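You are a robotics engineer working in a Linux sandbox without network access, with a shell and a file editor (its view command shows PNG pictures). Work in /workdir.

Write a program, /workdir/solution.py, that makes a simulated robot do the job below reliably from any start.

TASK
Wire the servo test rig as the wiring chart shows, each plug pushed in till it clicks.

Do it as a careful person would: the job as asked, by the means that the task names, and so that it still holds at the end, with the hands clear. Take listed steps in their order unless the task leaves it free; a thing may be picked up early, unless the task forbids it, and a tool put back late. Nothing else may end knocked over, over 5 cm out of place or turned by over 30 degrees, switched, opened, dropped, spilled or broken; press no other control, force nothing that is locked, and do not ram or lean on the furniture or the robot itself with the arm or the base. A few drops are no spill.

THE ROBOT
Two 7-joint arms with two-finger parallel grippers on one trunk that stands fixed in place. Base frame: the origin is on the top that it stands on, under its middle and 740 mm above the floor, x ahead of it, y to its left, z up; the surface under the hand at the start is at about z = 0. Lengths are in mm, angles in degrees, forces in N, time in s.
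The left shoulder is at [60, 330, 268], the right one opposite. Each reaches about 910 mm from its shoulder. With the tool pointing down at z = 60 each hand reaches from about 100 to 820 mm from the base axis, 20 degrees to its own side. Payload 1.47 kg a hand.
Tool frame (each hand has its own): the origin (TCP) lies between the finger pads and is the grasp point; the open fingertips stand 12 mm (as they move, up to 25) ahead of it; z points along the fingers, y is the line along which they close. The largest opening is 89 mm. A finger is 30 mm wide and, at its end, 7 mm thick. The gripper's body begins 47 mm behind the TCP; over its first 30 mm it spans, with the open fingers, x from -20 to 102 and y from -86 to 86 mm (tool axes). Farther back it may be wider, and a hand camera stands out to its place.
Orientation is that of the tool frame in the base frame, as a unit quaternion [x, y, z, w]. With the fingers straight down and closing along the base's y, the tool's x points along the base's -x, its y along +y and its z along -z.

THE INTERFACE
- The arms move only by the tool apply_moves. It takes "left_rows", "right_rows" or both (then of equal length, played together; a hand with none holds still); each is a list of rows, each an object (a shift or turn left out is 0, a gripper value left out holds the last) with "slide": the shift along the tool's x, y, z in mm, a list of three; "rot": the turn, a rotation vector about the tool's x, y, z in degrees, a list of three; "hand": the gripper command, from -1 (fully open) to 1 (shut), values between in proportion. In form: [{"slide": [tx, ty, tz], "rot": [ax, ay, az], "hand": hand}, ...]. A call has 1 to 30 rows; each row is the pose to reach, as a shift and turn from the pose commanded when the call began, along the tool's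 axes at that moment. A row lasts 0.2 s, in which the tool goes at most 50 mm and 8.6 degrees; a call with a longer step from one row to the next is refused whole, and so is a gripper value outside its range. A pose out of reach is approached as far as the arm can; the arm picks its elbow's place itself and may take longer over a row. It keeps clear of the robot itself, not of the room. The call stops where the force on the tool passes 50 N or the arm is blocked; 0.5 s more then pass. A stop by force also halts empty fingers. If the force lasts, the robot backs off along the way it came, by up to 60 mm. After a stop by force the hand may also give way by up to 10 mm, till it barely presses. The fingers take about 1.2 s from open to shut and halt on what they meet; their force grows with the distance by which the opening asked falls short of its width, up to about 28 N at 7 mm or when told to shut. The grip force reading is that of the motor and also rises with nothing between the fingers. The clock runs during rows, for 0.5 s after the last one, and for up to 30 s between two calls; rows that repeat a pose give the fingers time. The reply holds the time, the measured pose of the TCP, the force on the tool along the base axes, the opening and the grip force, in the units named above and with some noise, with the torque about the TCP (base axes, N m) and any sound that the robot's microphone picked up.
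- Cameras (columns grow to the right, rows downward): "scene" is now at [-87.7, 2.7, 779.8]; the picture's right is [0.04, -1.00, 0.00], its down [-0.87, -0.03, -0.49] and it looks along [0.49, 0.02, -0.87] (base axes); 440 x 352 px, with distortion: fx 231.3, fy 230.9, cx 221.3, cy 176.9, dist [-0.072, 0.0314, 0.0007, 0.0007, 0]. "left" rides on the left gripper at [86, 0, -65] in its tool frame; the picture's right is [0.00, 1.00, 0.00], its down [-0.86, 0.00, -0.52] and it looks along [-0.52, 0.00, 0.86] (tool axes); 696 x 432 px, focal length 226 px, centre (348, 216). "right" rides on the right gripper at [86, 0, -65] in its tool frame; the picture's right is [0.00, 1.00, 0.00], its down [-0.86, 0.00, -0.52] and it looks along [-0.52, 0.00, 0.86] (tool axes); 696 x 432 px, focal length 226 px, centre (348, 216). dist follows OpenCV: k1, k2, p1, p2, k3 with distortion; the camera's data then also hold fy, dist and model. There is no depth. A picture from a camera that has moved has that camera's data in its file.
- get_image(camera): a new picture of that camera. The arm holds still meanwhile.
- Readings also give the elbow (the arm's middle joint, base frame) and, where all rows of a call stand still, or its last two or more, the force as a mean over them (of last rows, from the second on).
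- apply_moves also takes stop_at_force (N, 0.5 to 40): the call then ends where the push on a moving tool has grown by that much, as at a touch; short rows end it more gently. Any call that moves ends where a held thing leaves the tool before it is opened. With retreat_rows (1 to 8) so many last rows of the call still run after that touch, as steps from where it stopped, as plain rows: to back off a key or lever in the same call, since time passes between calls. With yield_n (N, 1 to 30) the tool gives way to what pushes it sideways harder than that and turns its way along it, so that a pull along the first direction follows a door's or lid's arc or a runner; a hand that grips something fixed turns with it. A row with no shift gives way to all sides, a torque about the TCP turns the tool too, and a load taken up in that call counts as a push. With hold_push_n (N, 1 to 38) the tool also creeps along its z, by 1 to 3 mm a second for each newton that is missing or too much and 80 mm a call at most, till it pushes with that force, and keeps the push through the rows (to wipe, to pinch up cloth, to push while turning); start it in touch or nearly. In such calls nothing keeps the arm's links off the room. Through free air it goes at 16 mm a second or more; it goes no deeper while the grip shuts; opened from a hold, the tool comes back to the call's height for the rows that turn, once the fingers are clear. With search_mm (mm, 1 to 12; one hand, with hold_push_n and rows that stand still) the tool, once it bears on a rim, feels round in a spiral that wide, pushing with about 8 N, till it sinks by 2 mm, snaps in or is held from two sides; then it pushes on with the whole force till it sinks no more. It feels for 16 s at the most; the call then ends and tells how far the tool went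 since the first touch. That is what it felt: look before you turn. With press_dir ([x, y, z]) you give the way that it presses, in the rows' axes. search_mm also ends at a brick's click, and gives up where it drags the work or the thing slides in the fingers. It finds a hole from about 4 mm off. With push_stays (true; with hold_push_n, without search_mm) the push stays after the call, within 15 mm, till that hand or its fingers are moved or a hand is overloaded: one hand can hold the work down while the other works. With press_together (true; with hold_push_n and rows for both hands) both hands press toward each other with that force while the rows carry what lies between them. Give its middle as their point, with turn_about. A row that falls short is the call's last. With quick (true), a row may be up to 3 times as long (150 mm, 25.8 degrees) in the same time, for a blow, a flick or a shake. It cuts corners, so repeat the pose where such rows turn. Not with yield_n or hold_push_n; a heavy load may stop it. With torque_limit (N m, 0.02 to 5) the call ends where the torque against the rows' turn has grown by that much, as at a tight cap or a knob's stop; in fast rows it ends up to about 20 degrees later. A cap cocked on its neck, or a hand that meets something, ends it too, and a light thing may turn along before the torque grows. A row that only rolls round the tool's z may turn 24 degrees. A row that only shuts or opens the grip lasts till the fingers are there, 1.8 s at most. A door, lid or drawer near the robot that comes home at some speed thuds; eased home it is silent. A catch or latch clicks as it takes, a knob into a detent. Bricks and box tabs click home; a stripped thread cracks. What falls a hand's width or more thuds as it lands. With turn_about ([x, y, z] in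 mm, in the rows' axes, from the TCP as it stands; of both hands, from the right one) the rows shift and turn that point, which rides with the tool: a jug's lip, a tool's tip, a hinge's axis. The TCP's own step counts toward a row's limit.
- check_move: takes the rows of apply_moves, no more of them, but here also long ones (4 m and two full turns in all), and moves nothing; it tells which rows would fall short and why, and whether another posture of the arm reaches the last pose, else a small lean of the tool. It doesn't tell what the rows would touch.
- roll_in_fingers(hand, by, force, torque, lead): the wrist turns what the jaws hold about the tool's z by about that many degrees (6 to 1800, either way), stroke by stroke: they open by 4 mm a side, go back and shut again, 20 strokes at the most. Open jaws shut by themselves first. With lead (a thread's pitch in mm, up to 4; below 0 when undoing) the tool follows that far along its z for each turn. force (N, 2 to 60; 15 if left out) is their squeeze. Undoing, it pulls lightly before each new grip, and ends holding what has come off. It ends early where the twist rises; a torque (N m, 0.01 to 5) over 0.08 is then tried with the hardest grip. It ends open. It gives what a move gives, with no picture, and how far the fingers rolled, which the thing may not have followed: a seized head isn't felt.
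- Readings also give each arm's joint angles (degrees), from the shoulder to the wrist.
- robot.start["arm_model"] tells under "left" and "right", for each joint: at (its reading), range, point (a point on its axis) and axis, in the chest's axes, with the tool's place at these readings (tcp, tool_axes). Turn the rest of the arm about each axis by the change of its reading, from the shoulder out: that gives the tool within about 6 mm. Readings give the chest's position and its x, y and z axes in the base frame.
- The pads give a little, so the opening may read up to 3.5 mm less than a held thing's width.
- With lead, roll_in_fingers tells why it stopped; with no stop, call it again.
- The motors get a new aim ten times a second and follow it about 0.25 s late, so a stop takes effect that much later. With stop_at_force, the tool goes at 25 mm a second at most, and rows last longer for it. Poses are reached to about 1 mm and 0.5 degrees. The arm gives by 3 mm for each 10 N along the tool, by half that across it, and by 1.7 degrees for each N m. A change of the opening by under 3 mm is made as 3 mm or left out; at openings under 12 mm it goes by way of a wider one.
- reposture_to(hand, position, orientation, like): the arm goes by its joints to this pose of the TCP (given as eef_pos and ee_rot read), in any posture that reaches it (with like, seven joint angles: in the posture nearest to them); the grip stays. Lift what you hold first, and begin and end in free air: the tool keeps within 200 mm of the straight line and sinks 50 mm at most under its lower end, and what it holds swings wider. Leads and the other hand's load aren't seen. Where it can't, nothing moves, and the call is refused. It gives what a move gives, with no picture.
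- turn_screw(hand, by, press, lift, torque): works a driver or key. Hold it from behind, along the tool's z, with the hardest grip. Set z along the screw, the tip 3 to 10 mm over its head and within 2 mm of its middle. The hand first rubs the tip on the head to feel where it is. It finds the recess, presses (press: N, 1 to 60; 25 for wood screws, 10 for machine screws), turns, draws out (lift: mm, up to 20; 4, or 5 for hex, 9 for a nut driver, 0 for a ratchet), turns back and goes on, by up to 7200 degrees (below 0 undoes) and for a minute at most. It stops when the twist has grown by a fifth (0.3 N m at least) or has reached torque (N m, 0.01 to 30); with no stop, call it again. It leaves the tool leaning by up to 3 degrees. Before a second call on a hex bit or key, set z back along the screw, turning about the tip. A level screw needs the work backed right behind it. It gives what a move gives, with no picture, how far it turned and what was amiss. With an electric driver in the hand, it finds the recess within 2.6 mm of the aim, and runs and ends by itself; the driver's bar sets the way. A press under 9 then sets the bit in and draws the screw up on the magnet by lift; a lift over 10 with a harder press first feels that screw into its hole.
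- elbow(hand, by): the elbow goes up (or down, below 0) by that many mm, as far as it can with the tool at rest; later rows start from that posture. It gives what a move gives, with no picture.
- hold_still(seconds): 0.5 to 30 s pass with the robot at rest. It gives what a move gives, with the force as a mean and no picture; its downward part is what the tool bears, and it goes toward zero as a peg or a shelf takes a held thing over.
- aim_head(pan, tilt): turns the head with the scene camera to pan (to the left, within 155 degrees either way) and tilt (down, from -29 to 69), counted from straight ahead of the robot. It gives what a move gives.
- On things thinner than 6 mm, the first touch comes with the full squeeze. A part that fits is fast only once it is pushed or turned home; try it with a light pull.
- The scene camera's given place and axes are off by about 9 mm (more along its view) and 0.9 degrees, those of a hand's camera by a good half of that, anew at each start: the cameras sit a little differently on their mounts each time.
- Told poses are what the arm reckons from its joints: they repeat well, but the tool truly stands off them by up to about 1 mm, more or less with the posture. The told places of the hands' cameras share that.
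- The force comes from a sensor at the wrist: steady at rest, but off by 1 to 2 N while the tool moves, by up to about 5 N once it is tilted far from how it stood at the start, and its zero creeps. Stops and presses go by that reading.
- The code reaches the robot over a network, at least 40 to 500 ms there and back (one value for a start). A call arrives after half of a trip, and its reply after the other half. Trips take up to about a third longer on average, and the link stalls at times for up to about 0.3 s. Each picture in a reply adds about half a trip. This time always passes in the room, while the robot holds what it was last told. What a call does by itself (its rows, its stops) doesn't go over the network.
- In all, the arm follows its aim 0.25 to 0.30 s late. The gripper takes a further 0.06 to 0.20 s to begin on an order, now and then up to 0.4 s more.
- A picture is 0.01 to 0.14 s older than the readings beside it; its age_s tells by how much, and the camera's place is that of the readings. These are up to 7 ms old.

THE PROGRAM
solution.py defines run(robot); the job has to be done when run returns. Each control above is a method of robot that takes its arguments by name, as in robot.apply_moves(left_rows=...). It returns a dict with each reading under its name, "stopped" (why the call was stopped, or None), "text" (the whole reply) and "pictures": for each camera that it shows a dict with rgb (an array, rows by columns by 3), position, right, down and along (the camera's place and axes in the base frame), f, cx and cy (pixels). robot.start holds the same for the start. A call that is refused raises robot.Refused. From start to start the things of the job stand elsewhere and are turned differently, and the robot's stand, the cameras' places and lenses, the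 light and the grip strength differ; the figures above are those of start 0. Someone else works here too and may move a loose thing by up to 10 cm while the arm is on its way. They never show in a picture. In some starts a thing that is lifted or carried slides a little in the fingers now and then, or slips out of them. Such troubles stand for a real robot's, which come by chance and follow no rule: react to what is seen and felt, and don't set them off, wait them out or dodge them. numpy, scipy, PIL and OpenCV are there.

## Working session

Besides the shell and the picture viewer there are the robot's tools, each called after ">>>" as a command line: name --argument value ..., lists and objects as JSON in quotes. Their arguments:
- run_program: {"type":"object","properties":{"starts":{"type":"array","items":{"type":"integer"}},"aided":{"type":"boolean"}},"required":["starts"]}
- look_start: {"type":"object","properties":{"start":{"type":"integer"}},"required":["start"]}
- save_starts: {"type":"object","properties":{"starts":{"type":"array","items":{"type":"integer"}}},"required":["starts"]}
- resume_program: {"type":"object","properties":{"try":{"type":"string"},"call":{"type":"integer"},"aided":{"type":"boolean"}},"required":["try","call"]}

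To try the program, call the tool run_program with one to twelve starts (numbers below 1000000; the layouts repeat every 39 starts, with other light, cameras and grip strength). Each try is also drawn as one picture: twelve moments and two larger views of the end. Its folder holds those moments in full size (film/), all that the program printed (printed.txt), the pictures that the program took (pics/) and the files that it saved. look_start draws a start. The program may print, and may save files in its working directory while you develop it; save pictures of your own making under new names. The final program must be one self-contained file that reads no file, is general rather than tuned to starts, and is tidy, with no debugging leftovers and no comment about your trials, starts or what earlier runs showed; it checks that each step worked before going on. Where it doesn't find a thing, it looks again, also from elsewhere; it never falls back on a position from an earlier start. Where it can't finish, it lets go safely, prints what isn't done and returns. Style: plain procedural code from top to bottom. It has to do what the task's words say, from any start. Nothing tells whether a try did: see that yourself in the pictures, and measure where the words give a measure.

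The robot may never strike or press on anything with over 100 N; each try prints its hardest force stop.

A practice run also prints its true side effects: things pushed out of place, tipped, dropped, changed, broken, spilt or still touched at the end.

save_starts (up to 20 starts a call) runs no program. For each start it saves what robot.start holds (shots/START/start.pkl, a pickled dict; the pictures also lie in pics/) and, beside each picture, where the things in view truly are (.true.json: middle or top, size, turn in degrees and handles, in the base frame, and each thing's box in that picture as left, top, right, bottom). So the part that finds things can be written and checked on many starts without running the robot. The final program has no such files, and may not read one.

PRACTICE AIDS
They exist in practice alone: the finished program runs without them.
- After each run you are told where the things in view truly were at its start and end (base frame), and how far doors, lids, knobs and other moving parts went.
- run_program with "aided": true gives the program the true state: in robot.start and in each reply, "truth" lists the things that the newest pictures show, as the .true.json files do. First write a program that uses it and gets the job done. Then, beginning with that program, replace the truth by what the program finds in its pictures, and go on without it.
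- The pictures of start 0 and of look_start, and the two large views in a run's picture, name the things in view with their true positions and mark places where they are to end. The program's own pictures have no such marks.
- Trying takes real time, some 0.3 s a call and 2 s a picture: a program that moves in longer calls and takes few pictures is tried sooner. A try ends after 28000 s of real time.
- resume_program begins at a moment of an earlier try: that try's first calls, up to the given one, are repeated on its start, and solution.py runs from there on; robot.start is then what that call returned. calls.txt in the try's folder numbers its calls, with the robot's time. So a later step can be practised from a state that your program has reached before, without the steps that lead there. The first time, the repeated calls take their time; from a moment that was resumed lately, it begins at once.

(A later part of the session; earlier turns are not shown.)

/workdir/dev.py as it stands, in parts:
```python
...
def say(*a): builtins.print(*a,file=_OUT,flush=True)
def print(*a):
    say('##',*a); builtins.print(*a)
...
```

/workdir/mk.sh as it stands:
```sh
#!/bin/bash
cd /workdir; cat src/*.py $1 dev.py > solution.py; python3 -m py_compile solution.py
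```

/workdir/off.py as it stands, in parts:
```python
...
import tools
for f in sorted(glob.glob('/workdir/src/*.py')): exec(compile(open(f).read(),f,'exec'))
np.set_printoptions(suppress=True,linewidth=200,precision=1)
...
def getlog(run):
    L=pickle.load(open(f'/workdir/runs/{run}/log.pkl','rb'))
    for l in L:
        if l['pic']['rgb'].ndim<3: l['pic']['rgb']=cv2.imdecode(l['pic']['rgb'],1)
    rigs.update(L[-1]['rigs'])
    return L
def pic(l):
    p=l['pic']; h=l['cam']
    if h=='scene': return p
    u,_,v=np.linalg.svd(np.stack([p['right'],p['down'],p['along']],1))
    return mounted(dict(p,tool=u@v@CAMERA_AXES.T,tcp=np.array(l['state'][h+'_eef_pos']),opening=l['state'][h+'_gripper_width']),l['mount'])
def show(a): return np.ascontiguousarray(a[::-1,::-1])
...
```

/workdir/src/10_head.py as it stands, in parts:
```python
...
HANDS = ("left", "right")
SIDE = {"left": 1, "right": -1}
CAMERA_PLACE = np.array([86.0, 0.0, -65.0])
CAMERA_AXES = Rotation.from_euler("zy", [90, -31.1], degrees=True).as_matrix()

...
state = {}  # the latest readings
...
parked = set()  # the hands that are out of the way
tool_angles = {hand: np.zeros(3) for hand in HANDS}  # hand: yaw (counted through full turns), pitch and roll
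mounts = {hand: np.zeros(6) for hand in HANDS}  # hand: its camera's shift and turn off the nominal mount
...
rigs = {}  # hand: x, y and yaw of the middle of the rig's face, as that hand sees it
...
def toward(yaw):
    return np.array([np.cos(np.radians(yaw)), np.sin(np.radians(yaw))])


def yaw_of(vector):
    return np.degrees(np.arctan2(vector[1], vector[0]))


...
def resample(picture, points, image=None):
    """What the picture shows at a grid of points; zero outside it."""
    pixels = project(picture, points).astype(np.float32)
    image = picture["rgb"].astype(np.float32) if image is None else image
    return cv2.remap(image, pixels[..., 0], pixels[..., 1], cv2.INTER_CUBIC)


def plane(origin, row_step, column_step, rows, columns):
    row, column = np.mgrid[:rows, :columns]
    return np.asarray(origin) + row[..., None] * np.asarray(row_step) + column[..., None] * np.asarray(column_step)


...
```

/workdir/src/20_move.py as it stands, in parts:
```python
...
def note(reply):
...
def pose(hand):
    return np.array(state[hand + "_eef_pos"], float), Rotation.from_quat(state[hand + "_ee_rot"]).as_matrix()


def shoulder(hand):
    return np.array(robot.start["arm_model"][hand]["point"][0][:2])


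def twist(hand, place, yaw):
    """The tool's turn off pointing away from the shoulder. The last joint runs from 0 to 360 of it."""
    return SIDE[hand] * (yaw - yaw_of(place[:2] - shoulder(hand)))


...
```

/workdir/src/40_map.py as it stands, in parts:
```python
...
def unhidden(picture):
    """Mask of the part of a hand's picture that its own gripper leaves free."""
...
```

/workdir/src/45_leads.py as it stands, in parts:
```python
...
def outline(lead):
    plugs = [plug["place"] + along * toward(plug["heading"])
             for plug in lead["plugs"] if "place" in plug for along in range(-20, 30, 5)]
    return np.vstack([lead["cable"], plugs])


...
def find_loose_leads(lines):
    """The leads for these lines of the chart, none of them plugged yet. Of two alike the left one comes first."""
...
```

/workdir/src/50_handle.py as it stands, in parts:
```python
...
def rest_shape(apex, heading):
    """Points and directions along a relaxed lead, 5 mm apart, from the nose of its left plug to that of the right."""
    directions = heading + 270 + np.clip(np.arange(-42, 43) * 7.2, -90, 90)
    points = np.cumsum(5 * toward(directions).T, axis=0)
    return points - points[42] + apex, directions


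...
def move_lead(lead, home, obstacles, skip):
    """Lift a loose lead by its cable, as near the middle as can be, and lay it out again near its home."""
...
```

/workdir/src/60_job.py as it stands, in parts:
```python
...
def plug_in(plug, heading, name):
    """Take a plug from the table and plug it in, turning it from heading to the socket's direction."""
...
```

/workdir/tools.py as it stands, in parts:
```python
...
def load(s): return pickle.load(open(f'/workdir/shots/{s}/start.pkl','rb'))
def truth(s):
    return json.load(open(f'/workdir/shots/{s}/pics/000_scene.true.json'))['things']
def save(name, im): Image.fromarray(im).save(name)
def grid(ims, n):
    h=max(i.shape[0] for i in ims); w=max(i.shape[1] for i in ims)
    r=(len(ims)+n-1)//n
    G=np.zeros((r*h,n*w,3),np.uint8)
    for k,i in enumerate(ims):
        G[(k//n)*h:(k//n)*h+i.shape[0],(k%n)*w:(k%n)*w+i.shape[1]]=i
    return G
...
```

```bash
cd /workdir && grep -h -i 'stop' runs/022_start15/calls.txt | cut -c1-220 | grep -v -i 'stop_at' | head; echo; sed -n '160p' runs/022_start15/calls.txt | cut -c1-300; grep -E "stopped|REFUSED" runs/022_start15/log.txt runs/022_start22/log.txt | cut -c1-330 | head -8; grep -E '^(41[0-9]|42[0-9]|63[0-9]|64[0-9]) ' runs/022_start22/log.txt | grep -v hop | cut -c1-260
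```

```text
160 273.3 s apply_moves
runs/022_start15/log.txt:160 follow<<genexpr><glide<lower r 171.4 50.3 25.2 yaw -72 F 0.1 0.2 0.4 w 20.1 0.0 j 70 4 -32 t 273.3  ['stopped in row 5 (right hand): the force on the tool changed by as much as was asked']
runs/022_start15/log.txt:547 push_in<plug_in<wire r 426.5 -262.2 56.9 yaw 0 pitch -2.6 F -5.5 -0.4 0.4 w 17.3 27.8 j -90 102 175 t 1023.9  ['[13.9, 0.2, 3.2]', 'heard: snap', 'stopped in row 5 (right hand): the force on the tool passed its limit at 58 N (the readings are from after the stop)']
runs/022_start15/log.txt:571 push_in<plug_in<wire r 426.5 -335.2 57.1 yaw 0 pitch -3.1 F -1.3 -0.1 -4.9 w 17.3 27.8 j 100 -102 -172 t 1072.3  ['[13.9, 0.2, 4.1]', 'heard: snap', 'stopped in row 5 (right hand): the force on the tool passed its limit at 50 N (the readings are from after the stop)']
runs/022_start22/log.txt:134 reposture<hop<travel<pinch reposture_to REFUSED it found no way there; nothing moved {'hand': 'right', 'position': [175.5474187385841, 246.6917586887115, 190.0], 'like': [78.6700964831558, -10.0, 0.0, 130.0, 0.0, 60.0, -8.844282823543551], 'orientation': [0.7222771831549519, 0.6916036948236671, 0.0, 
runs/022_start22/log.txt:161 reposture<hop<travel<pinch reposture_to REFUSED it found no way there; nothing moved {'hand': 'right', 'position': [175.81116098263894, 251.39207458292174, 190.0], 'like': [78.73435084799897, -10.0, 0.0, 130.0, 0.0, 60.0, 155.0], 'orientation': [0.7865813948837751, -0.617486606512801, 0.0, 0.0]}
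runs/022_start22/log.txt:188 reposture<hop<travel<pinch reposture_to REFUSED it found no way there; nothing moved {'hand': 'right', 'position': [178.2373689440151, 260.7283393876311, 190.0], 'like': [78.68151562023259, -10.0, 0.0, 130.0, 0.0, 60.0, 6.429727632243214], 'orientation': [0.8077235226709859, 0.5895614564436631, 0.0, 
runs/022_start22/log.txt:215 reposture<hop<travel<pinch reposture_to REFUSED it found no way there; nothing moved {'hand': 'right', 'position': [177.30898857304135, 255.97695982517018, 190.0], 'like': [78.67938785382255, -10.0, 0.0, 130.0, 0.0, 60.0, 155.0], 'orientation': [0.7862851315297578, -0.617863813421074, 0.0, 0.0]}
runs/022_start22/log.txt:242 reposture<hop<travel<pinch reposture_to REFUSED it found no way there; nothing moved {'hand': 'right', 'position': [176.04625227416136, 236.36500461536582, 190.0], 'like': [78.42056046271955, -10.0, 0.0, 130.0, 0.0, 60.0, -24.065060230581224], 'orientation': [0.6260213295964416, 0.779805934120986, 0.
410 look<plug_in<wire PIC 82 left
411 follow<<genexpr><glide<carry l 387.9 379.0 85.1 yaw 0 F 0.4 0.1 -0.3 w 17.3 28.0 j 34 -45 -176 t 654.5  
412 follow<<genexpr><glide<push_in l 393.9 379.1 59.5 yaw 0 pitch 5.0 F 0.4 0.0 -0.2 w 17.3 28.0 j 36 -48 -176 t 655.7  
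414 look<push_in<plug_in<wire PIC 83 left
415 follow<<genexpr><glide<push_in l 411.2 379.2 52.9 yaw 0 pitch 5.2 F 0.1 -0.2 -0.3 w 17.3 27.9 j 55 -66 -176 t 658.3  
416 push_in<plug_in<wire l 427.5 378.7 52.0 yaw 0 pitch -3.6 F -5.0 0.2 0.7 w 16.7 27.9 j 97 -107 -173 t 663.7  ['[12.9, -0.2, -0.6]', 'stopped in row 5 (left hand): the force on the tool passed its limit at 60 N (the readings are from after the stop)']
417 follow<<genexpr><glide<push_in l 405.8 379.0 51.6 yaw 0 pitch -3.6 F 0.1 0.1 -0.5 w 16.7 27.4 j 80 -90 -173 t 665.2  
418 follow<<genexpr><glide<push_in l 392.3 378.8 56.8 yaw 0 pitch 10.9 F 0.5 0.0 -0.5 w 16.7 28.1 j 48 -67 -160 t 666.5  
420 look<push_in<plug_in<wire PIC 84 left
421 follow<<genexpr><glide<push_in l 409.0 379.5 50.2 yaw 0 pitch 11.3 F 0.4 -0.1 -0.5 w 16.7 27.8 j 58 -75 -164 t 669.0  
422 push_in<plug_in<wire l 425.6 378.8 45.5 yaw 0 pitch 8.8 F -4.4 0.1 1.4 w 17.3 28.1 j 77 -90 -173 t 677.5  ["left hand out of reach, approached as far as the arm can: row 5 (row 5: the arm can't take that pose from this posture; short by 0.0 mm and 0.0 degr
423 follow<<genexpr><glide<push_in l 403.8 378.7 44.8 yaw 0 pitch 8.9 F 0.7 -0.4 -0.2 w 17.3 28.3 j 62 -79 -165 t 679.0  
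424 follow<<genexpr><glide<push_in l 395.5 378.8 61.9 yaw 0 F 0.1 0.0 -0.3 w 17.3 27.2 j 62 -74 -166 t 680.3  
426 look<push_in<plug_in<wire PIC 85 left
427 follow<<genexpr><glide<push_in l 412.8 380.1 56.3 yaw 0 F 0.2 0.0 -0.5 w 17.3 27.7 j 75 -86 -167 t 682.8  
428 push_in<plug_in<wire l 426.8 374.8 54.4 yaw 0 F -7.7 2.0 2.2 w 17.3 28.0 j 83 -95 -168 t 700.9  ['[0.7, -4.6, -0.4]']
429 follow<<genexpr><glide<push_in l 407.6 373.9 54.5 yaw 0 pitch 1.0 F 0.6 0.4 -0.1 w 17.3 27.8 j 73 -86 -163 t 702.4  
630 follow<<genexpr><glide<push_in l 389.7 74.0 59.8 yaw 0 pitch 4.9 F 0.5 0.0 0.7 w 17.3 28.6 j 50 -12 -138 t 1022.6  
632 look<push_in<plug_in<wire PIC 117 left
633 follow<<genexpr><glide<push_in l 407.8 74.0 52.5 yaw 0 pitch 5.3 F 0.5 0.1 0.6 w 17.3 28.6 j 49 -12 -140 t 1025.1  
634 push_in<plug_in<wire l 423.5 72.1 55.6 yaw 0 pitch 4.0 F -1.8 1.3 2.6 w 16.7 28.0 j 47 -10 -143 t 1031.8  ['[5.7, -1.0, 2.6]', 'sank']
635 follow<<genexpr><glide<push_in l 401.2 72.1 55.7 yaw 0 pitch 4.0 F 0.8 0.3 0.7 w 16.7 27.7 j 48 -10 -140 t 1033.3  
636 follow<<genexpr><glide<push_in l 389.2 74.2 55.7 yaw 0 pitch 11.1 F 1.1 0.0 0.3 w 16.7 27.7 j 52 -13 -125 t 1034.4  
638 look<push_in<plug_in<wire PIC 118 left
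639 follow<<genexpr><glide<push_in l 404.4 74.3 49.1 yaw 0 pitch 11.1 F 0.8 0.1 0.5 w 16.7 27.8 j 50 -13 -127 t 1036.9  
640 push_in<plug_in<wire l 424.5 72.7 53.9 yaw 0 pitch 8.9 F -0.5 -0.3 0.8 w 16.7 27.7 j 46 -10 -136 t 1043.0  ['[9.4, -1.3, 5.2]', 'sank']
641 follow<<genexpr><glide<push_in l 402.5 73.0 53.7 yaw 0 pitch 8.9 F 1.0 0.2 0.6 w 17.3 28.1 j 48 -9 -132 t 1044.5  
642 follow<<genexpr><glide<push_in l 391.6 73.6 62.3 yaw 0 F 0.8 0.4 0.5 w 17.3 28.2 j 44 -6 -143 t 1045.8  
644 look<push_in<plug_in<wire PIC 119 left
645 follow<<genexpr><glide<push_in l 408.5 74.3 55.9 yaw 0 F 0.5 0.3 0.8 w 17.3 28.2 j 43 -7 -145 t 1048.3  
646 push_in<plug_in<wire l 424.0 72.9 59.3 yaw -1 pitch -3.2 F -0.4 0.7 0.5 w 17.3 27.9 j 40 -5 -150 t 1055.0  ['[5.5, -1.2, 4.4]', 'sank']
647 follow<<genexpr><glide<push_in l 402.5 72.7 58.9 yaw -1 pitch -3.2 F 0.5 0.4 0.7 w 17.3 27.8 j 41 -4 -149 t 1056.5  
648 follow<<genexpr><glide<rise l 401.8 72.9 85.4 yaw -1 pitch -3.2 F 0.3 0.4 0.7 w 17.3 27.8 j 41 -4 -148 t 1057.6  
649 follow<<genexpr><glide<put_down l 343.1 74.1 85.1 yaw -1 F 0.6 0.2 0.7 w 17.3 28.4 j 44 -2 -139 t 1058.9  
```

```bash
cd /workdir && cat > tmp/g2.py <<'E'
exec(open('/workdir/off.py').read())
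import re
for run in sys.argv[1:]:
  L=getlog(run); log={int(l.split()[0]):l for l in open(f'/workdir/runs/{run}/log.txt') if l[0].isdigit()}
  for i,l in enumerate(L):
    if l['tag'].startswith(('look<plug_in','look<push_in')) and l['truth']:
        p=pic(l); T=[q for q in l['truth'] if 'plug' in q['name']]
        q=min(T,key=lambda q:np.linalg.norm(np.array(q['centre'])-p['tcp']))
        d=p['tool'].T@(np.array(q['centre'])-p['tcp']); yaw=yaw_of(-p['tool'][:,0]); pitch=np.degrees(np.arcsin(-p['tool'][2,0]))
        s='%s %s rel %s dyaw %.0f tilt %d'%(i,q['name'][0],np.round(d,0),(q['yaw']+90-yaw+90)%180-90,q['tilt'])
        if l['tag'].startswith('look<plug_in'): print('\n',run[4:],s,end='')
        else:
            nxt=log.get(l['n']+2,''); print(' |',s,'p%.0f'%pitch,'OK' if 'snap' in nxt else 'FAIL',end='')
E
python3 tmp/g2.py 022_start0 022_start22 022_start31 | sed 's/  */ /g; s/\.//g'
```

```text
 start0 44 p rel [-4 -1 20] dyaw 0 tilt 90 | 45 p rel [-5 -0 19] dyaw 0 tilt 95 p5 OK
 start0 48 p rel [-5 -1 20] dyaw 0 tilt 90 | 49 p rel [-5 -1 20] dyaw 0 tilt 95 p5 OK
 start0 52 p rel [-6 -1 19] dyaw 0 tilt 90 | 53 p rel [-5 -1 20] dyaw -0 tilt 94 p5 OK
 start0 56 p rel [-6 -1 20] dyaw 0 tilt 90 | 57 p rel [-5 -1 20] dyaw -0 tilt 95 p5 OK
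 start0 60 c rel [-4 -1 20] dyaw 0 tilt 90 | 61 c rel [-6 -1 20] dyaw 0 tilt 95 p5 FAIL | 62 c rel [-6 -1 20] dyaw 0 tilt 101 p11 FAIL | 63 c rel [-6 -1 20] dyaw 0 tilt 90 p0 OK
 start0 66 c rel [-5 -0 20] dyaw 0 tilt 90 | 67 c rel [-5 0 20] dyaw -0 tilt 95 p5 OK
 start0 70 b rel [-5 -0 20] dyaw 0 tilt 90 | 71 b rel [-6 -0 19] dyaw 0 tilt 95 p5 OK
 start0 74 b rel [-6 0 20] dyaw 0 tilt 90 | 75 b rel [-6 -0 20] dyaw 0 tilt 95 p5 OK
 start0 83 b rel [-6 -0 20] dyaw 1 tilt 90 | 84 b rel [-7 -0 19] dyaw 0 tilt 95 p5 OK
 start0 87 b rel [-6 -0 20] dyaw -0 tilt 90 | 88 b rel [-6 -0 20] dyaw -0 tilt 96 p5 OK
 start22 78 p rel [-4 0 20] dyaw -0 tilt 90 | 79 p rel [-3 -0 20] dyaw -1 tilt 95 p5 OK
 start22 82 p rel [-3 0 20] dyaw 0 tilt 90 | 83 p rel [-3 -1 20] dyaw -0 tilt 95 p5 FAIL | 84 p rel [ 2 -2 19] dyaw -0 tilt 113 p11 FAIL | 85 p rel [ 5 -1 20] dyaw -1 tilt 108 p0 FAIL
 start22 88 p rel [-3 -0 20] dyaw -0 tilt 90 | 89 p rel [-3 -0 20] dyaw 0 tilt 95 p5 OK
 start22 96 p rel [-3 -1 21] dyaw -0 tilt 90 | 97 p rel [-2 -1 20] dyaw -0 tilt 95 p5 OK
 start22 100 p rel [-4 -1 20] dyaw 0 tilt 90 | 101 p rel [-4 -0 20] dyaw 0 tilt 95 p5 OK
 start22 104 c rel [-4 1 20] dyaw -1 tilt 90 | 105 c rel [-4 1 19] dyaw -1 tilt 95 p5 OK
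 start22 108 c rel [-5 0 20] dyaw -0 tilt 90 | 109 c rel [-5 0 19] dyaw -0 tilt 95 p5 OK
 start22 112 b rel [-5 0 20] dyaw -0 tilt 90 | 113 b rel [-5 1 20] dyaw -0 tilt 95 p5 OK
 start22 116 b rel [ 1 1 18] dyaw 0 tilt 79 | 117 b rel [ 1 0 18] dyaw -0 tilt 84 p5 FAIL | 118 b rel [ 1 1 17] dyaw 0 tilt 90 p11 FAIL | 119 b rel [ 1 1 17] dyaw -0 tilt 78 p0 FAIL
 start22 122 b rel [-6 1 19] dyaw 0 tilt 87 | 123 b rel [-5 0 19] dyaw 0 tilt 92 p5 OK
 start22 131 b rel [-8 0 20] dyaw -0 tilt 90 | 132 b rel [-8 0 20] dyaw -0 tilt 95 p5 OK
 start22 135 b rel [-6 1 20] dyaw 0 tilt 90 | 136 b rel [-6 0 20] dyaw -0 tilt 98 p5 OK
 start31 44 p rel [-4 -0 20] dyaw -0 tilt 90 | 45 p rel [-4 -0 20] dyaw -0 tilt 95 p5 OK
 start31 48 p rel [-5 0 20] dyaw 1 tilt 90 | 49 p rel [-5 -0 20] dyaw 1 tilt 95 p5 OK
 start31 52 p rel [-5 -0 20] dyaw 0 tilt 90 | 53 p rel [-5 0 20] dyaw 0 tilt 95 p5 OK
 start31 56 p rel [-5 -0 20] dyaw -0 tilt 90 | 57 p rel [-4 -0 19] dyaw 0 tilt 95 p5 OK
 start31 60 c rel [-5 0 20] dyaw -0 tilt 90 | 61 c rel [-5 -0 20] dyaw 0 tilt 95 p5 OK
 start31 64 c rel [-6 -0 20] dyaw -0 tilt 90 | 65 c rel [-5 0 20] dyaw -0 tilt 95 p5 OK
 start31 68 b rel [-7 -0 20] dyaw 1 tilt 90 | 69 b rel [-7 0 21] dyaw 0 tilt 95 p5 OK
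 start31 72 b rel [-6 -0 20] dyaw -0 tilt 90 | 73 b rel [-6 0 20] dyaw 0 tilt 95 p5 OK
 start31 81 b rel [-6 0 20] dyaw -0 tilt 90 | 82 b rel [-6 0 20] dyaw 0 tilt 97 p5 OK
 start31 85 b rel [-5 -0 20] dyaw -0 tilt 90 | 86 b rel [-6 -0 20] dyaw -0 tilt 94 p5 OK
```

```bash
cd /workdir && cat > tmp/v7.py <<'E'
exec(open('/workdir/off.py').read())
ims=[]
for a in sys.argv[1:]:
    r,ij,y0,y1=a.split(':'); L=getlog(r); i,j=map(int,(ij+'-'+ij).split('-')[:2])
    best=np.full((640,2*(int(y1)-int(y0))),np.inf); im=np.zeros(best.shape+(3,),np.float32)
    P=plane([120,int(y0),3],[.5,0,0],[0,.5,0],*best.shape)
    for l in L[i:j+1]:
        p=pic(l); d=np.linalg.norm(P-p['position'],axis=2); ok=(resample(p,P,unhidden(p))>0.99)&(d<best)
        im[ok]=resample(p,P)[ok]; best[ok]=d[ok]
    im=show(np.clip(im*1.2,0,255).astype(np.uint8)); cv2.putText(im,a,(5,630),0,0.6,(0,0,255),2); ims.append(im)
tools.save('tmp/v7.png',tools.grid(ims,2))
E
python3 tmp/v7.py 022_start0:20-24:60:380 022_start9:20-24:-100:220 022_start15:20-24:-120:200 022_start15:20-24:-420:-100
```

```text
(no output)
```

View /workdir/tmp/v7.png

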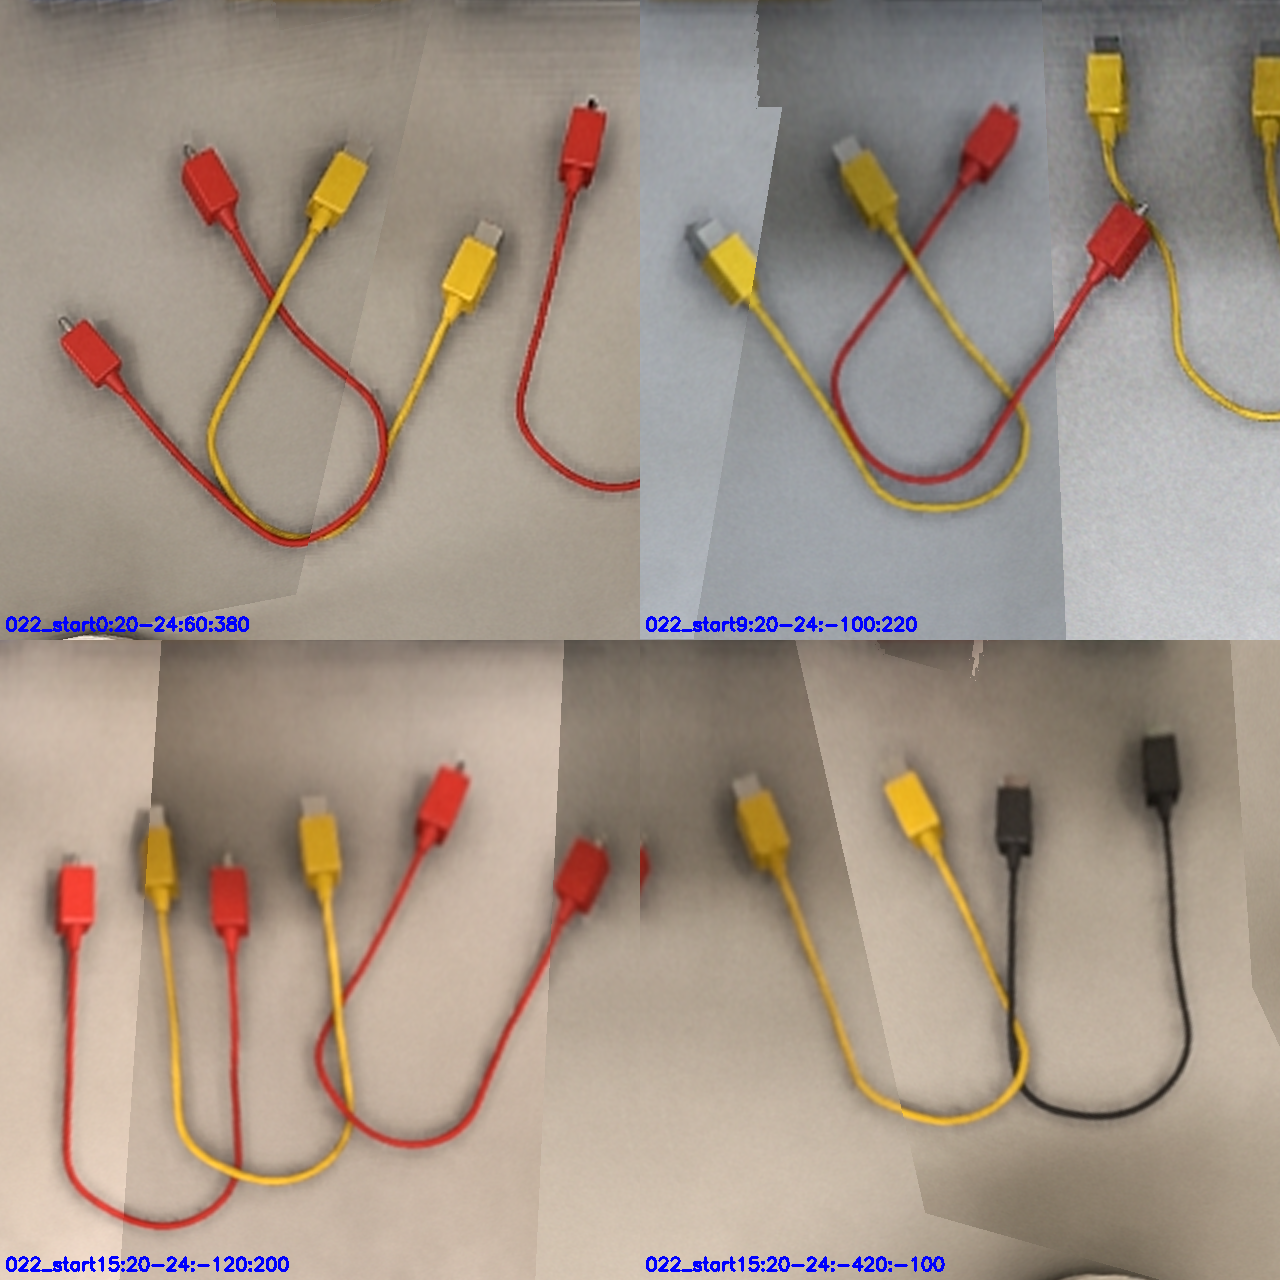

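```bash
cd /workdir && python3 - <<'E'
import tools,numpy as np
print({tuple(np.round(tools.load(s)['arm_model'][h]['point'][0],0)) for s in range(39) for h in('left','right')})
m=tools.load(0)['arm_model']['right']; print({k:np.round(v,1).tolist() for k,v in m.items() if k in('range',)})
E
python3 - <<'E'
p='/workdir/src/20_move.py'; s=open(p).read()
s=s.replace('''def shoulder(hand):
    return np.array(robot.start["arm_model"][hand]["point"][0][:2])


''','')
open(p,'w').write(s)
import glob,re
for p in glob.glob('/workdir/src/*.py'):
    s=open(p).read(); s=s.replace('shoulder(hand)','SHOULDER[hand]')
    s=s.replace('SIDE = {"left": 1, "right": -1}\n','SIDE = {"left": 1, "right": -1}\nSHOULDER = {"left": np.array([60.0, 330.0]), "right": np.array([60.0, -330.0])}\n')
    open(p,'w').write(s)
E
cat > exr.py <<'E'
def resume(r,run,n):
    "restore the program's state as it was at call n of a run"
    global robot
    import pickle
    robot=r; note(r.start)
    L=pickle.load(open(f'/workdir/runs/{run}/log.pkl','rb'))
    rigs.update(L[-1]['rigs'])
    for l in L:
        if l['mount'] is not None: mounts[l['cam']]=l['mount']
    for h in HANDS:
        p=pose(h)[0]
        if abs(p[1])>500 and p[2]>280: parked.add(h)
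        t=twist(h,p,tool_angles[h][0]); j=state[h+'_joint angles'][6]+180
        tool_angles[h][0]+=SIDE[h]*360*round((j-t)/360)
def tell(tag,c='',cam='scene'):
    T=robot.get_image(camera=cam)['truth']
    say(tag,[(q['name'][0],np.round(q['centre']).astype(int).tolist(),q['tilt'],round(q['yaw']+90),q['foot_top_z']) for q in T if 'plug' in q['name'] and (q['name'][0] in c or not c)])
E
cat > ex9.py <<'E'
def run(r):
    resume(r,'022_start2',90)
    leads=find_loose_leads(range(5))
    for line,home in ((2,-480),(4,-200)):
        lead=leads[line]; ob=np.vstack([outline(leads[o]) for o in leads if o!=line])
        move_lead(dict(lead,cable=lead['cable'][::-1]),home,ob,0); tell('flipped','bc')
        leads=find_loose_leads(range(5))
    for line,name,k in ((4,'shoulder IN',0),(2,'camera USB',0)):
        p=leads[line]['plugs'][k]; plug_in(p,p['heading'],name); tell(name,'bc')
    say(seated)
E
grep -n -m1 move_lead runs/022_start2/log.txt; sed -n '88,92p' runs/022_start2/log.txt | cut -c1-100; cat exr.py ex9.py > tmp/ex.py; ./mk.sh tmp/ex.py
```

```text
{(np.float64(60.0), np.float64(-330.0), np.float64(0.0)), (np.float64(60.0), np.float64(330.0), np.float64(0.0))}
{'range': [[-175.0, 175.0], [-116.0, 118.0], [-175.0, 175.0], [-3.0, 181.0], [-175.0, 175.0], [-95.0, 178.0], [-175.0, 175.0]]}
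65:move_lead yellow 41 right 0 [ 228. -143.] -92 [ 253. -600.] 7 5
115 look<view<table_maps<find_loose_leads PIC 27 right
116 reposture<hop<travel<view r 236.8 -99.5 189.5 yaw 0 F 0.0 -0.2 0.2 w 88.9 0.0 j 52 0 -127 t 190.
118 look<view<table_maps<find_loose_leads PIC 28 right
119 reposture<hop<park<travel r 241.9 -326.4 245.7 yaw -54 F 0.1 -0.2 0.1 w 88.9 0.0 j 3 -1 -122 t 1
120 reposture<hop<park<travel r 246.3 -552.6 299.9 yaw -110 F 0.3 0.0 0.1 w 88.9 0.0 j -47 -2 -119 t
```

>>> resume_program --try "022_start2" --call 88 --aided true

```text
start 2: the program ran to its end; ended at 404 s after 139 calls; force stops 0; side effects: none; picture: runs/023_start2/film.png
truly, at the start (base frame, mm): power lead middle [240.0, -11.0, 3.0]; power plug middle [328.0, 49.0, 7.0], turned -78.0 degrees; power plug middle [345.0, -29.0, 7.0], turned -78.0 degrees; bus lead middle [292.0, 137.0, 3.0]; bus plug middle [393.0, 177.0, 7.0], turned -90.0 degrees; bus plug middle [392.0, 97.0, 7.0], turned -90.0 degrees; camera lead middle [254.0, -287.0, 3.0]; camera plug middle [355.0, -251.0, 7.0], turned -92.0 degrees; camera plug middle [351.0, -331.0, 7.0], turned -92.0 degrees; power lead middle [274.0, 333.0, 3.0]; power plug middle [381.0, 330.0, 7.0], turned -114.0 degrees; power plug middle [349.0, 257.0, 7.0], turned -114.0 degrees; bus lead middle [288.0, -140.0, 3.0]; bus plug middle [389.0, -100.0, 7.0], turned -91.0 degrees; bus plug middle [389.0, -180.0, 7.0], turned -91.0 degrees; wiring chart middle [625.0, 0.0, 133.0], turned -90.0 degrees
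truly, at the end (base frame, mm): power lead middle [240.0, -11.0, 3.0]; power plug middle [328.0, 49.0, 7.0], turned -78.0 degrees; power plug middle [345.0, -29.0, 7.0], turned -78.0 degrees; bus lead middle [292.0, 137.0, 3.0]; bus plug middle [393.0, 177.0, 7.0], turned -90.0 degrees; bus plug middle [392.0, 97.0, 7.0], turned -90.0 degrees; camera lead middle [291.0, -154.0, 14.0]; camera plug middle [289.0, -295.0, 7.0], turned 26.0 degrees; camera plug middle [429.0, -101.0, 36.0], turned 90.0 degrees; power lead middle [274.0, 333.0, 3.0]; power plug middle [381.0, 330.0, 7.0], turned -114.0 degrees; power plug middle [349.0, 257.0, 7.0], turned -114.0 degrees; bus lead middle [307.0, -164.0, 15.0]; bus plug middle [355.0, -249.0, 7.0], turned 60.0 degrees; bus plug middle [431.0, -168.0, 36.0], turned 90.0 degrees; wiring chart middle [625.0, 0.0, 133.0], turned -90.0 degrees
```

```bash
cd /workdir && python3 ev.py 023_start2 | cut -c1-420; grep -E 'push_in<plug_in' runs/023_start2/log.txt | cut -c1-200; python3 tmp/g2.py 023_start2; python3 - <<'E'
exec(open('/workdir/off.py').read())
ims=[]
for r,idx in (('023_start2',None),('022_start0',(45,61,71))):
    L=getlog(r)
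    for i,l in enumerate(L):
        if l['tag'].startswith('look<push_in') and (idx is None or i in idx):
            ims.append(cv2.resize(l['pic']['rgb'][60:260,278:418],None,fx=2,fy=2,interpolation=cv2.INTER_CUBIC)[::-1,::-1])
tools.save('tmp/v.png',tools.grid(ims,5))
E
```

```text
== 023_start2
S0 
  move_lead black 30 right 14 [ 243. -245.] -3 [ 248. -500.] -67 -15 @4 
  flipped [('b', [393, 177, 7], 90, 0, [0.0, 14.0]), ('b', [392, 97, 7], 90, 0, [0.0, 14.0]), ('c', [329, -574, 7], 90, 144, [0.0, 14.0]), ('c', [434, - S7 
  move_lead yellow 41 left 0 [ 228. -139.] 84 [ 193. -155.] 171 -15 @11 
  flipped [('b', [393, 177, 7], 90, 0, [0.0, 14.0]), ('b', [392, 97, 7], 90, 0, [0.0, 14.0]), ('c', [329, -574, 7], 90, 144, [0.0, 14.0]), ('c', [434, - S14 
  shoulder IN [ 354 -148] h-12 r c60 @18 ok 
  shoulder IN [('b', [393, 177, 7], 90, 0, [0.0, 14.0]), ('b', [392, 97, 7], 90, 0, [0.0, 14.0]), ('c', [329, -574, 7], 90, 144, [0.0, 14.0]), ('c', [43 
  camera USB [ 434 -471] h-15 r c90 @22 ok 
  camera USB [('b', [393, 177, 7], 90, 0, [0.0, 14.0]), ('b', [392, 97, 7], 90, 0, [0.0, 14.0]), ('c', [289, -295, 7], 90, 116, [0.0, 14.0]), ('c', [429 
  {'shoulder IN', 'camera USB'}
114 look<push_in<plug_in PIC 21 right
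116 push_in<plug_in r 425.2 -168.0 56.0 yaw 0 pitch -0.9 F -1.6 -0.9 0.4 w 17.1 28.0 j 40 -16 -159 t 364.1  ['[12.5, 0.1, 2.9]', 'heard: snap', 'sank']
117 fingers<push_in<plug_in r 425.3 -168.0 56.0 yaw 0 pitch -0.9 F -0.3 -0.2 -0.1 w 28.1 0.0 j 40 -16 -159 t 365.6  
134 look<push_in<plug_in PIC 25 right
136 push_in<plug_in r 423.9 -100.9 55.9 yaw 0 F -1.0 -0.7 0.2 w 16.7 27.7 j 74 -41 -159 t 400.4  ['[9.8, -0.9, 2.5]', 'heard: snap', 'sank']
137 fingers<push_in<plug_in r 423.9 -100.9 55.9 yaw 0 F 0.2 -0.2 -0.3 w 28.1 0.1 j 74 -41 -159 t 401.8  

 start2 20 b rel [-5. -0. 20.] dyaw 0 tilt 90 | 21 b rel [-6. -0. 20.] dyaw 0 tilt 95 p5 OK
 start2 24 c rel [-4. -0. 20.] dyaw 0 tilt 90 | 25 c rel [-5.  0. 20.] dyaw 0 tilt 96 p5 OK
```

View /workdir/tmp/v.png

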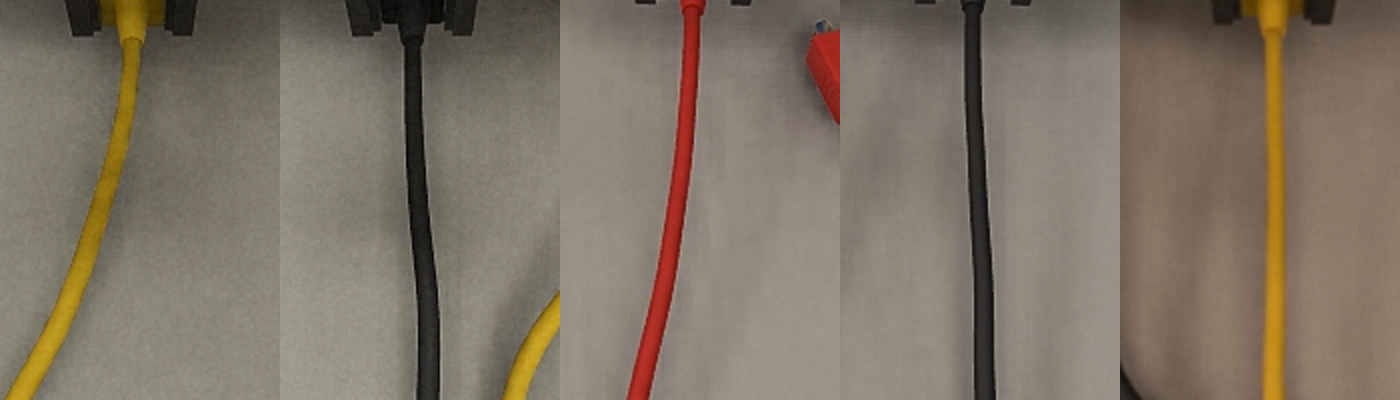

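```bash
cd /workdir && cat > tmp/lay.py <<'E'
exec(open('/workdir/off.py').read())
from scipy.interpolate import CubicHermiteSpline
ims=[]
for s in range(39):
    T=tools.truth(s); y0=round([t for t in T if 'chart' in t['name']][0]['centre'][1]/50)*50
    leads=[]
    for i,t in enumerate(T):
        if t['name'].endswith('lead'):
            P=[q for q in T[i+1:i+3] if 'plug' in q['name']]
            if len(P)<2: continue
            h=np.mean([q['yaw']+90 for q in P]); m=np.mean([q['centre'][:2] for q in P],0)
            pts=rest_shape(m-164*toward(h),h)[0]; leads.append((t['name'][0],pts,m-164*toward(h)))
    im=np.full((150,320,3),230,np.uint8)
    for c,p,a in leads: cv2.polylines(im,[np.c_[(460-p[:,1])*.36,(480-p[:,0])*.36].astype(np.int32)],False,{'p':(220,0,0),'b':(200,160,0),'c':(0,0,0)}[c],1,cv2.LINE_AA)
    cv2.line(im,(int((460-y0-315)*.36),14),(int((460-y0+315)*.36),14),(0,0,255),1)
    for y in(330,-330): cv2.circle(im,(int((460-y)*.36),int(420*.36)),23,(120,120,120),1)
    cv2.putText(im,'%d'%s,(2,12),0,0.45,(0,0,255)); im[:,-1]=0; im[-1]=0; ims.append(im)
tools.save('tmp/v.png',tools.grid(ims,5))
E
python3 tmp/lay.py
```

```text
(no output)
```

View /workdir/tmp/v.png

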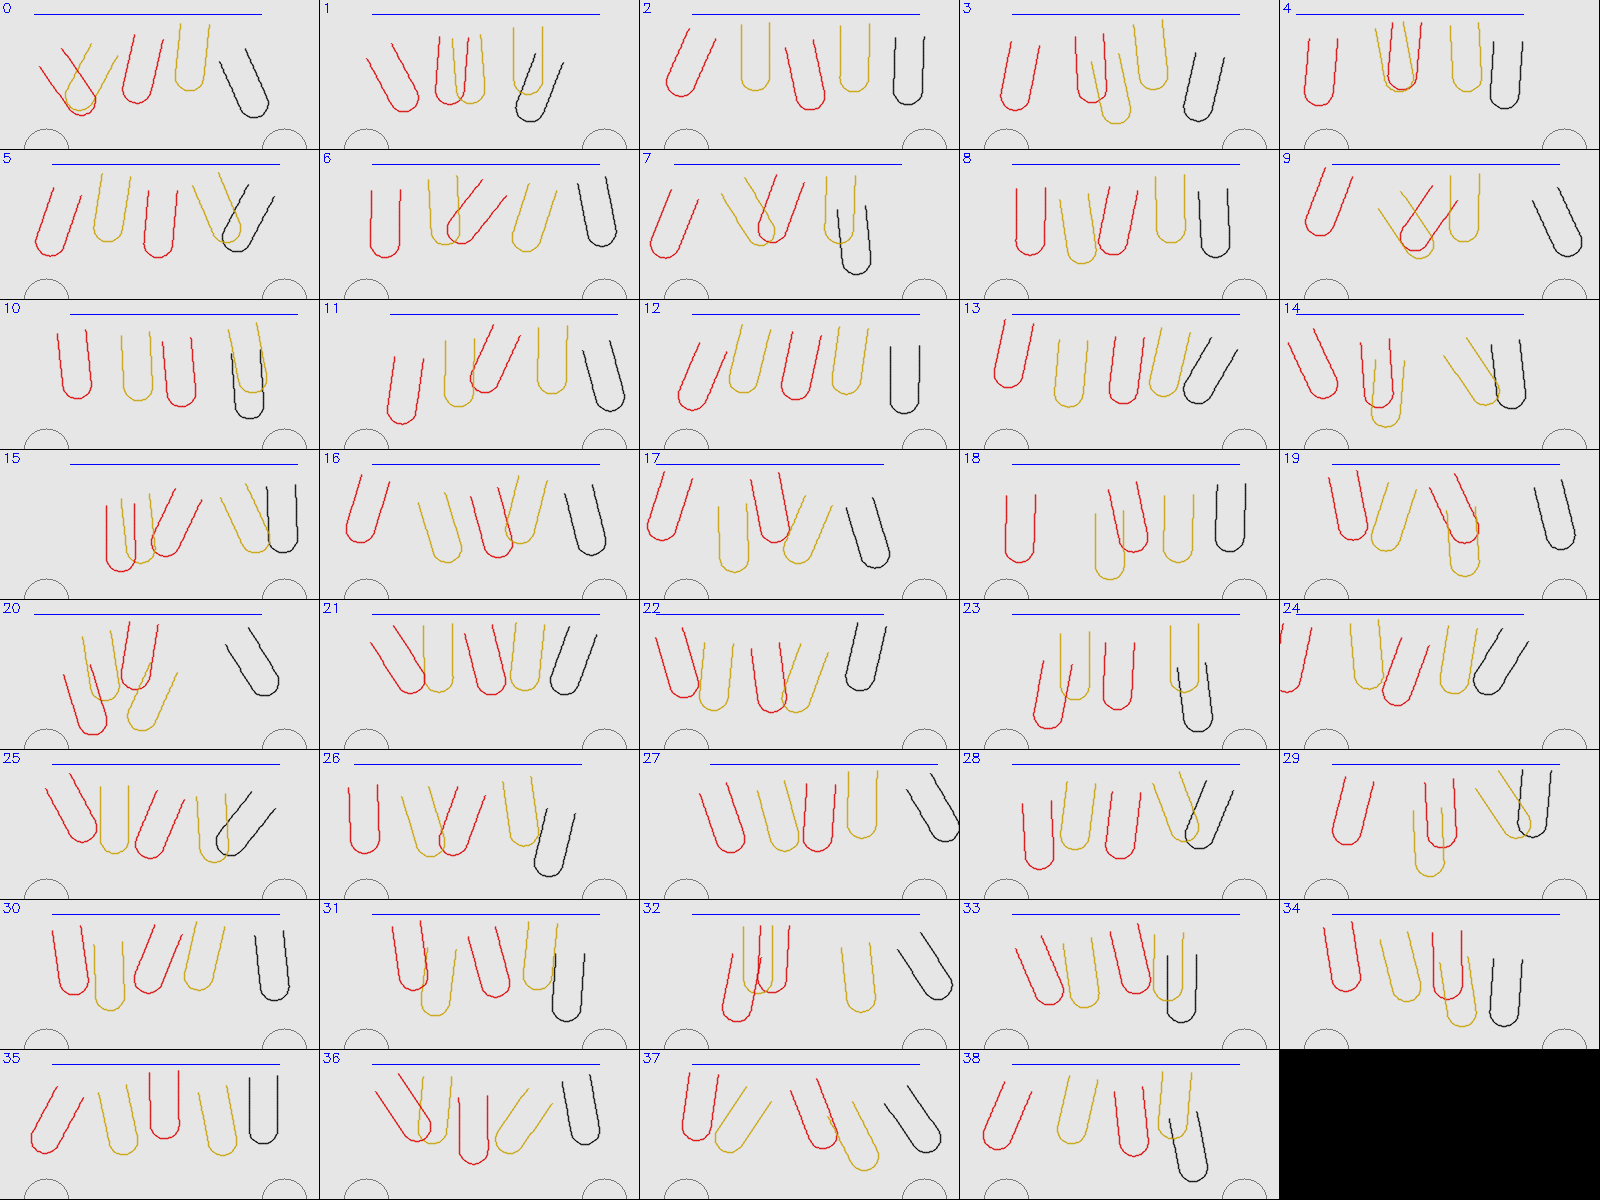

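```bash
cd /workdir && cat > ex9.py <<'E'
def run(r):
    resume(r,'019_start31',210)
    say(pose('left')[0],tool_angles['left']); tell('held','p','left')
E
cat exr.py ex9.py > tmp/ex.py; ./mk.sh tmp/ex.py
```

```text
(no output)
```

>>> resume_program --try "019_start31" --call 210 --aided true

```text
start 31: the program ran to its end; ended at 330 s after 1 calls; force stops 0; side effects: rig lead3 a is still touched; picture: runs/024_start31/film.png
truly, at the start (base frame, mm): power lead middle [275.0, -23.0, 3.0]; power plug middle [360.0, 41.0, 7.0], turned -75.0 degrees; power plug middle [381.0, -36.0, 7.0], turned -75.0 degrees; bus lead middle [221.0, 134.0, 3.0]; bus plug middle [326.0, 162.0, 7.0], turned -97.0 degrees; bus plug middle [316.0, 82.0, 7.0], turned -97.0 degrees; camera lead middle [208.0, -229.0, 3.0]; camera plug middle [310.0, -196.0, 7.0], turned -94.0 degrees; camera plug middle [304.0, -276.0, 7.0], turned -94.0 degrees; power lead middle [294.0, 212.0, 3.0]; power plug middle [387.0, 255.0, 7.0], turned -82.0 degrees; power plug middle [398.0, 175.0, 7.0], turned -82.0 degrees; bus lead middle [295.0, -142.0, 3.0]; bus plug middle [398.0, -120.0, 7.0], turned -96.0 degrees; bus plug middle [390.0, -200.0, 7.0], turned -96.0 degrees; wiring chart middle [630.0, 16.0, 133.0], turned -89.0 degrees
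truly, at the end (base frame, mm): power lead middle [275.0, -23.0, 3.0]; power plug middle [360.0, 41.0, 7.0], turned -75.0 degrees; power plug middle [381.0, -36.0, 7.0], turned -75.0 degrees; bus lead middle [286.0, -471.0, 3.0]; bus plug middle [379.0, -406.0, 7.0], turned -82.0 degrees; bus plug middle [392.0, -518.0, 7.0], turned -89.0 degrees; camera lead middle [208.0, -229.0, 3.0]; camera plug middle [310.0, -196.0, 7.0], turned -94.0 degrees; camera plug middle [304.0, -276.0, 7.0], turned -94.0 degrees; power lead middle [305.0, 245.0, 10.0]; power plug middle [403.0, 278.0, 36.0], turned -90.0 degrees; power plug middle [399.0, 177.0, 7.0], turned -97.0 degrees; bus lead middle [306.0, -601.0, 4.0]; bus plug middle [408.0, -553.0, 7.0], turned -87.0 degrees; bus plug middle [403.0, -664.0, 7.0], turned -91.0 degrees; wiring chart middle [630.0, 16.0, 133.0], turned -89.0 degrees
```

```bash
cd /workdir && cat runs/024_start31/log.txt | cut -c1-400
```

```text
[397.2 278.6  55.5] [-0.22100038  2.0633011  -0.45438409]
1 tell PIC 0 left
held [('p', [360, 41, 7], 90, 15, [0.0, 14.0]), ('p', [381, -36, 7], 90, 15, [0.0, 14.0]), ('p', [403, 278, 36], 92, 0, [28.0, 44.0]), ('p', [399, 177, 7], 90, -7, [0.0, 14.0])]
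```

```bash
cd /workdir && grep -E '^(12[6-9]|13[0-7]) ' runs/022_start31/log.txt | cut -c1-250; echo; grep -E '^(15[4-9]|16[0-2]) ' runs/022_start31/log.txt | cut -c1-200; python3 - <<'E'
exec(open('/workdir/off.py').read())
L=getlog('022_start31')
for i in (22,25,36,43,45): print(i,L[i]['cam'],[(L[i]['state'][h+'_joint angles'],L[i]['state'][h+'_elbow']) for h in HANDS])
print(tools.load(0)['arm_model']['left'])
E
```

```text
126 follow<<genexpr><glide<hop l 269.7 280.2 189.8 yaw 0 F -0.1 -0.1 -0.1 w 88.8 0.1 j 35 -19 -150 t 175.6  
128 look<view<table_maps<find_loose_leads PIC 30 left
129 reposture<hop<park<travel l 258.0 416.4 244.7 yaw 68 F 0.0 -0.4 -0.1 w 88.8 0.1 j -21 -2 -133 t 185.0  
130 reposture<hop<park<travel l 246.4 552.1 299.9 yaw 110 F -0.1 -0.1 -0.1 w 88.8 0.0 j -47 -2 -118 t 186.5  
131 reposture<hop<travel<pinch r 217.4 -321.5 264.0 yaw -96 F -0.5 0.1 -0.5 w 88.8 0.1 j 4 0 -79 t 188.3  
132 reposture<hop<travel<pinch r 188.0 -91.9 226.8 yaw -76 F -0.5 -0.5 -0.6 w 88.8 0.1 j 60 1 -43 t 190.2  
133 reposture<hop<travel<pinch reposture_to REFUSED it found no way there; nothing moved {'hand': 'right', 'position': [158.9129837658951, 137.3292338301908, 190.0], 'like': [78.04938312302926, -10.0, 0.0, 130.0, 0.0, 60.0, -3.9506168769707415], 'ori
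134 reposture<hop<travel<view reposture_to REFUSED it found no way there; nothing moved {'hand': 'right', 'position': [212.6238602224364, -311.0258894871573, 208.4], 'like': [7.086618960505389, -10.0, 0.0, 130.0, 0.0, 60.0, -98.8], 'orientation': [0.
135 reposture<hop<travel<view r 237.2 -530.6 189.6 yaw -73 F -0.6 0.1 -0.4 w 88.8 0.1 j -35 -12 -147 t 193.3  
136 follow<<genexpr><glide<hop r 237.5 -529.4 190.7 yaw -58 F -0.2 -0.1 -0.5 w 88.8 0.0 j -32 -15 -160 t 194.7  

155 look<view<table_maps<find_loose_leads PIC 35 left
156 reposture<hop<park<travel l 257.6 416.0 245.3 yaw 68 F -0.3 -0.1 0.2 w 88.8 0.0 j -21 -2 -133 t 224.8  
157 reposture<hop<park<travel l 246.2 551.2 300.0 yaw 109 F -0.2 -0.2 0.0 w 88.8 0.0 j -47 -2 -118 t 226.9  
158 reposture<hop<travel<pinch r 217.7 -321.6 263.5 yaw -149 F -0.3 -0.2 -0.1 w 88.8 0.1 j 3 0 -27 t 229.5  
159 reposture<hop<travel<pinch r 187.9 -92.1 226.2 yaw 178 F -0.1 -0.1 -0.3 w 88.8 0.2 j 59 2 62 t 232.1  
160 reposture<hop<travel<pinch r 159.2 138.4 190.2 yaw 102 F -0.3 0.3 -0.7 w 88.8 0.0 j 72 6 155 t 234.7  
161 follow<<genexpr><glide<hop r 160.1 136.7 109.3 yaw 83 F -0.6 0.1 -0.3 w 88.8 0.0 j 76 2 175 t 236.7  
162 can_follow<pinch<move_lead<clear_ways check every row is in reach
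22 right [([-47.0, -37.4, -2.1, 137.8, -1.4, 79.7, -118.3], [-35.0, 231.0, 533.2]), ([52.3, -34.2, 0.0, 154.0, 0.1, 60.1, -127.7], [-13.9, -426.0, 539.9])]
25 right [([-46.8, -37.5, -2.3, 137.9, -1.5, 79.8, -118.2], [-35.1, 231.9, 531.9]), ([47.7, -31.8, 0.8, 167.0, 1.0, 44.5, -32.6], [-13.9, -411.1, 545.0])]
36 right [([-46.7, -37.8, -2.4, 138.0, -1.4, 79.7, -118.5], [-36.1, 231.1, 531.9]), ([76.1, 10.6, 1.8, 124.9, -0.5, 44.3, 174.9], [84.2, -227.0, 546.0])]
43 left [([31.2, -16.5, -18.7, 154.7, -8.2, 41.1, -153.4], [39.1, 363.1, 562.8]), ([-47.0, -37.5, -2.2, 137.9, -1.3, 79.6, -118.4], [-35.1, -231.0, 531.9])]
45 left [([30.0, -8.6, -22.5, 160.1, -10.1, 23.3, -163.1], [73.1, 345.0, 565.0]), ([-47.0, -37.5, -2.2, 137.9, -1.3, 79.6, -118.4], [-35.1, -231.0, 531.9])]
{'at': [78.44, -55.61, -42.81, 129.49, -34.34, 96.33, -133.3], 'range': [[-175.0, 175.0], [-116.0, 118.0], [-175.0, 175.0], [-3.0, 181.0], [-175.0, 175.0], [-95.0, 178.0], [-175.0, 175.0]], 'point': [[60.0, 330.0, 0.0], [60.0, 330.0, 0.0], [11.5, 566.9, 165.5], [50.9, 552.7, 197.3], [311.8, 340.4, 297.9], [311.8, 340.4, 297.9], [363.9, 285.3, 200.7]], 'axis': [[0.0, 0.0, -1.0], [0.9797, 0.2004, 0.0], [0.1654, -0.8085, -0.5648], [0.6418, 0.5231, -0.5608], [-0.6831, 0.7223, -0.1079], [0.7266, 0.6871, 0.0], [0.0016, -0.0017, 1.0]], 'slides': [False, False, False, False, False, False, False], 'tcp': [363.7, 285.6, 50.9], 'tool_axes': [[-1.0, -0.0017, 0.0016], [-0.0017, 1.0, 0.0017], [-0.0016, 0.0017, -1.0]]}
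```

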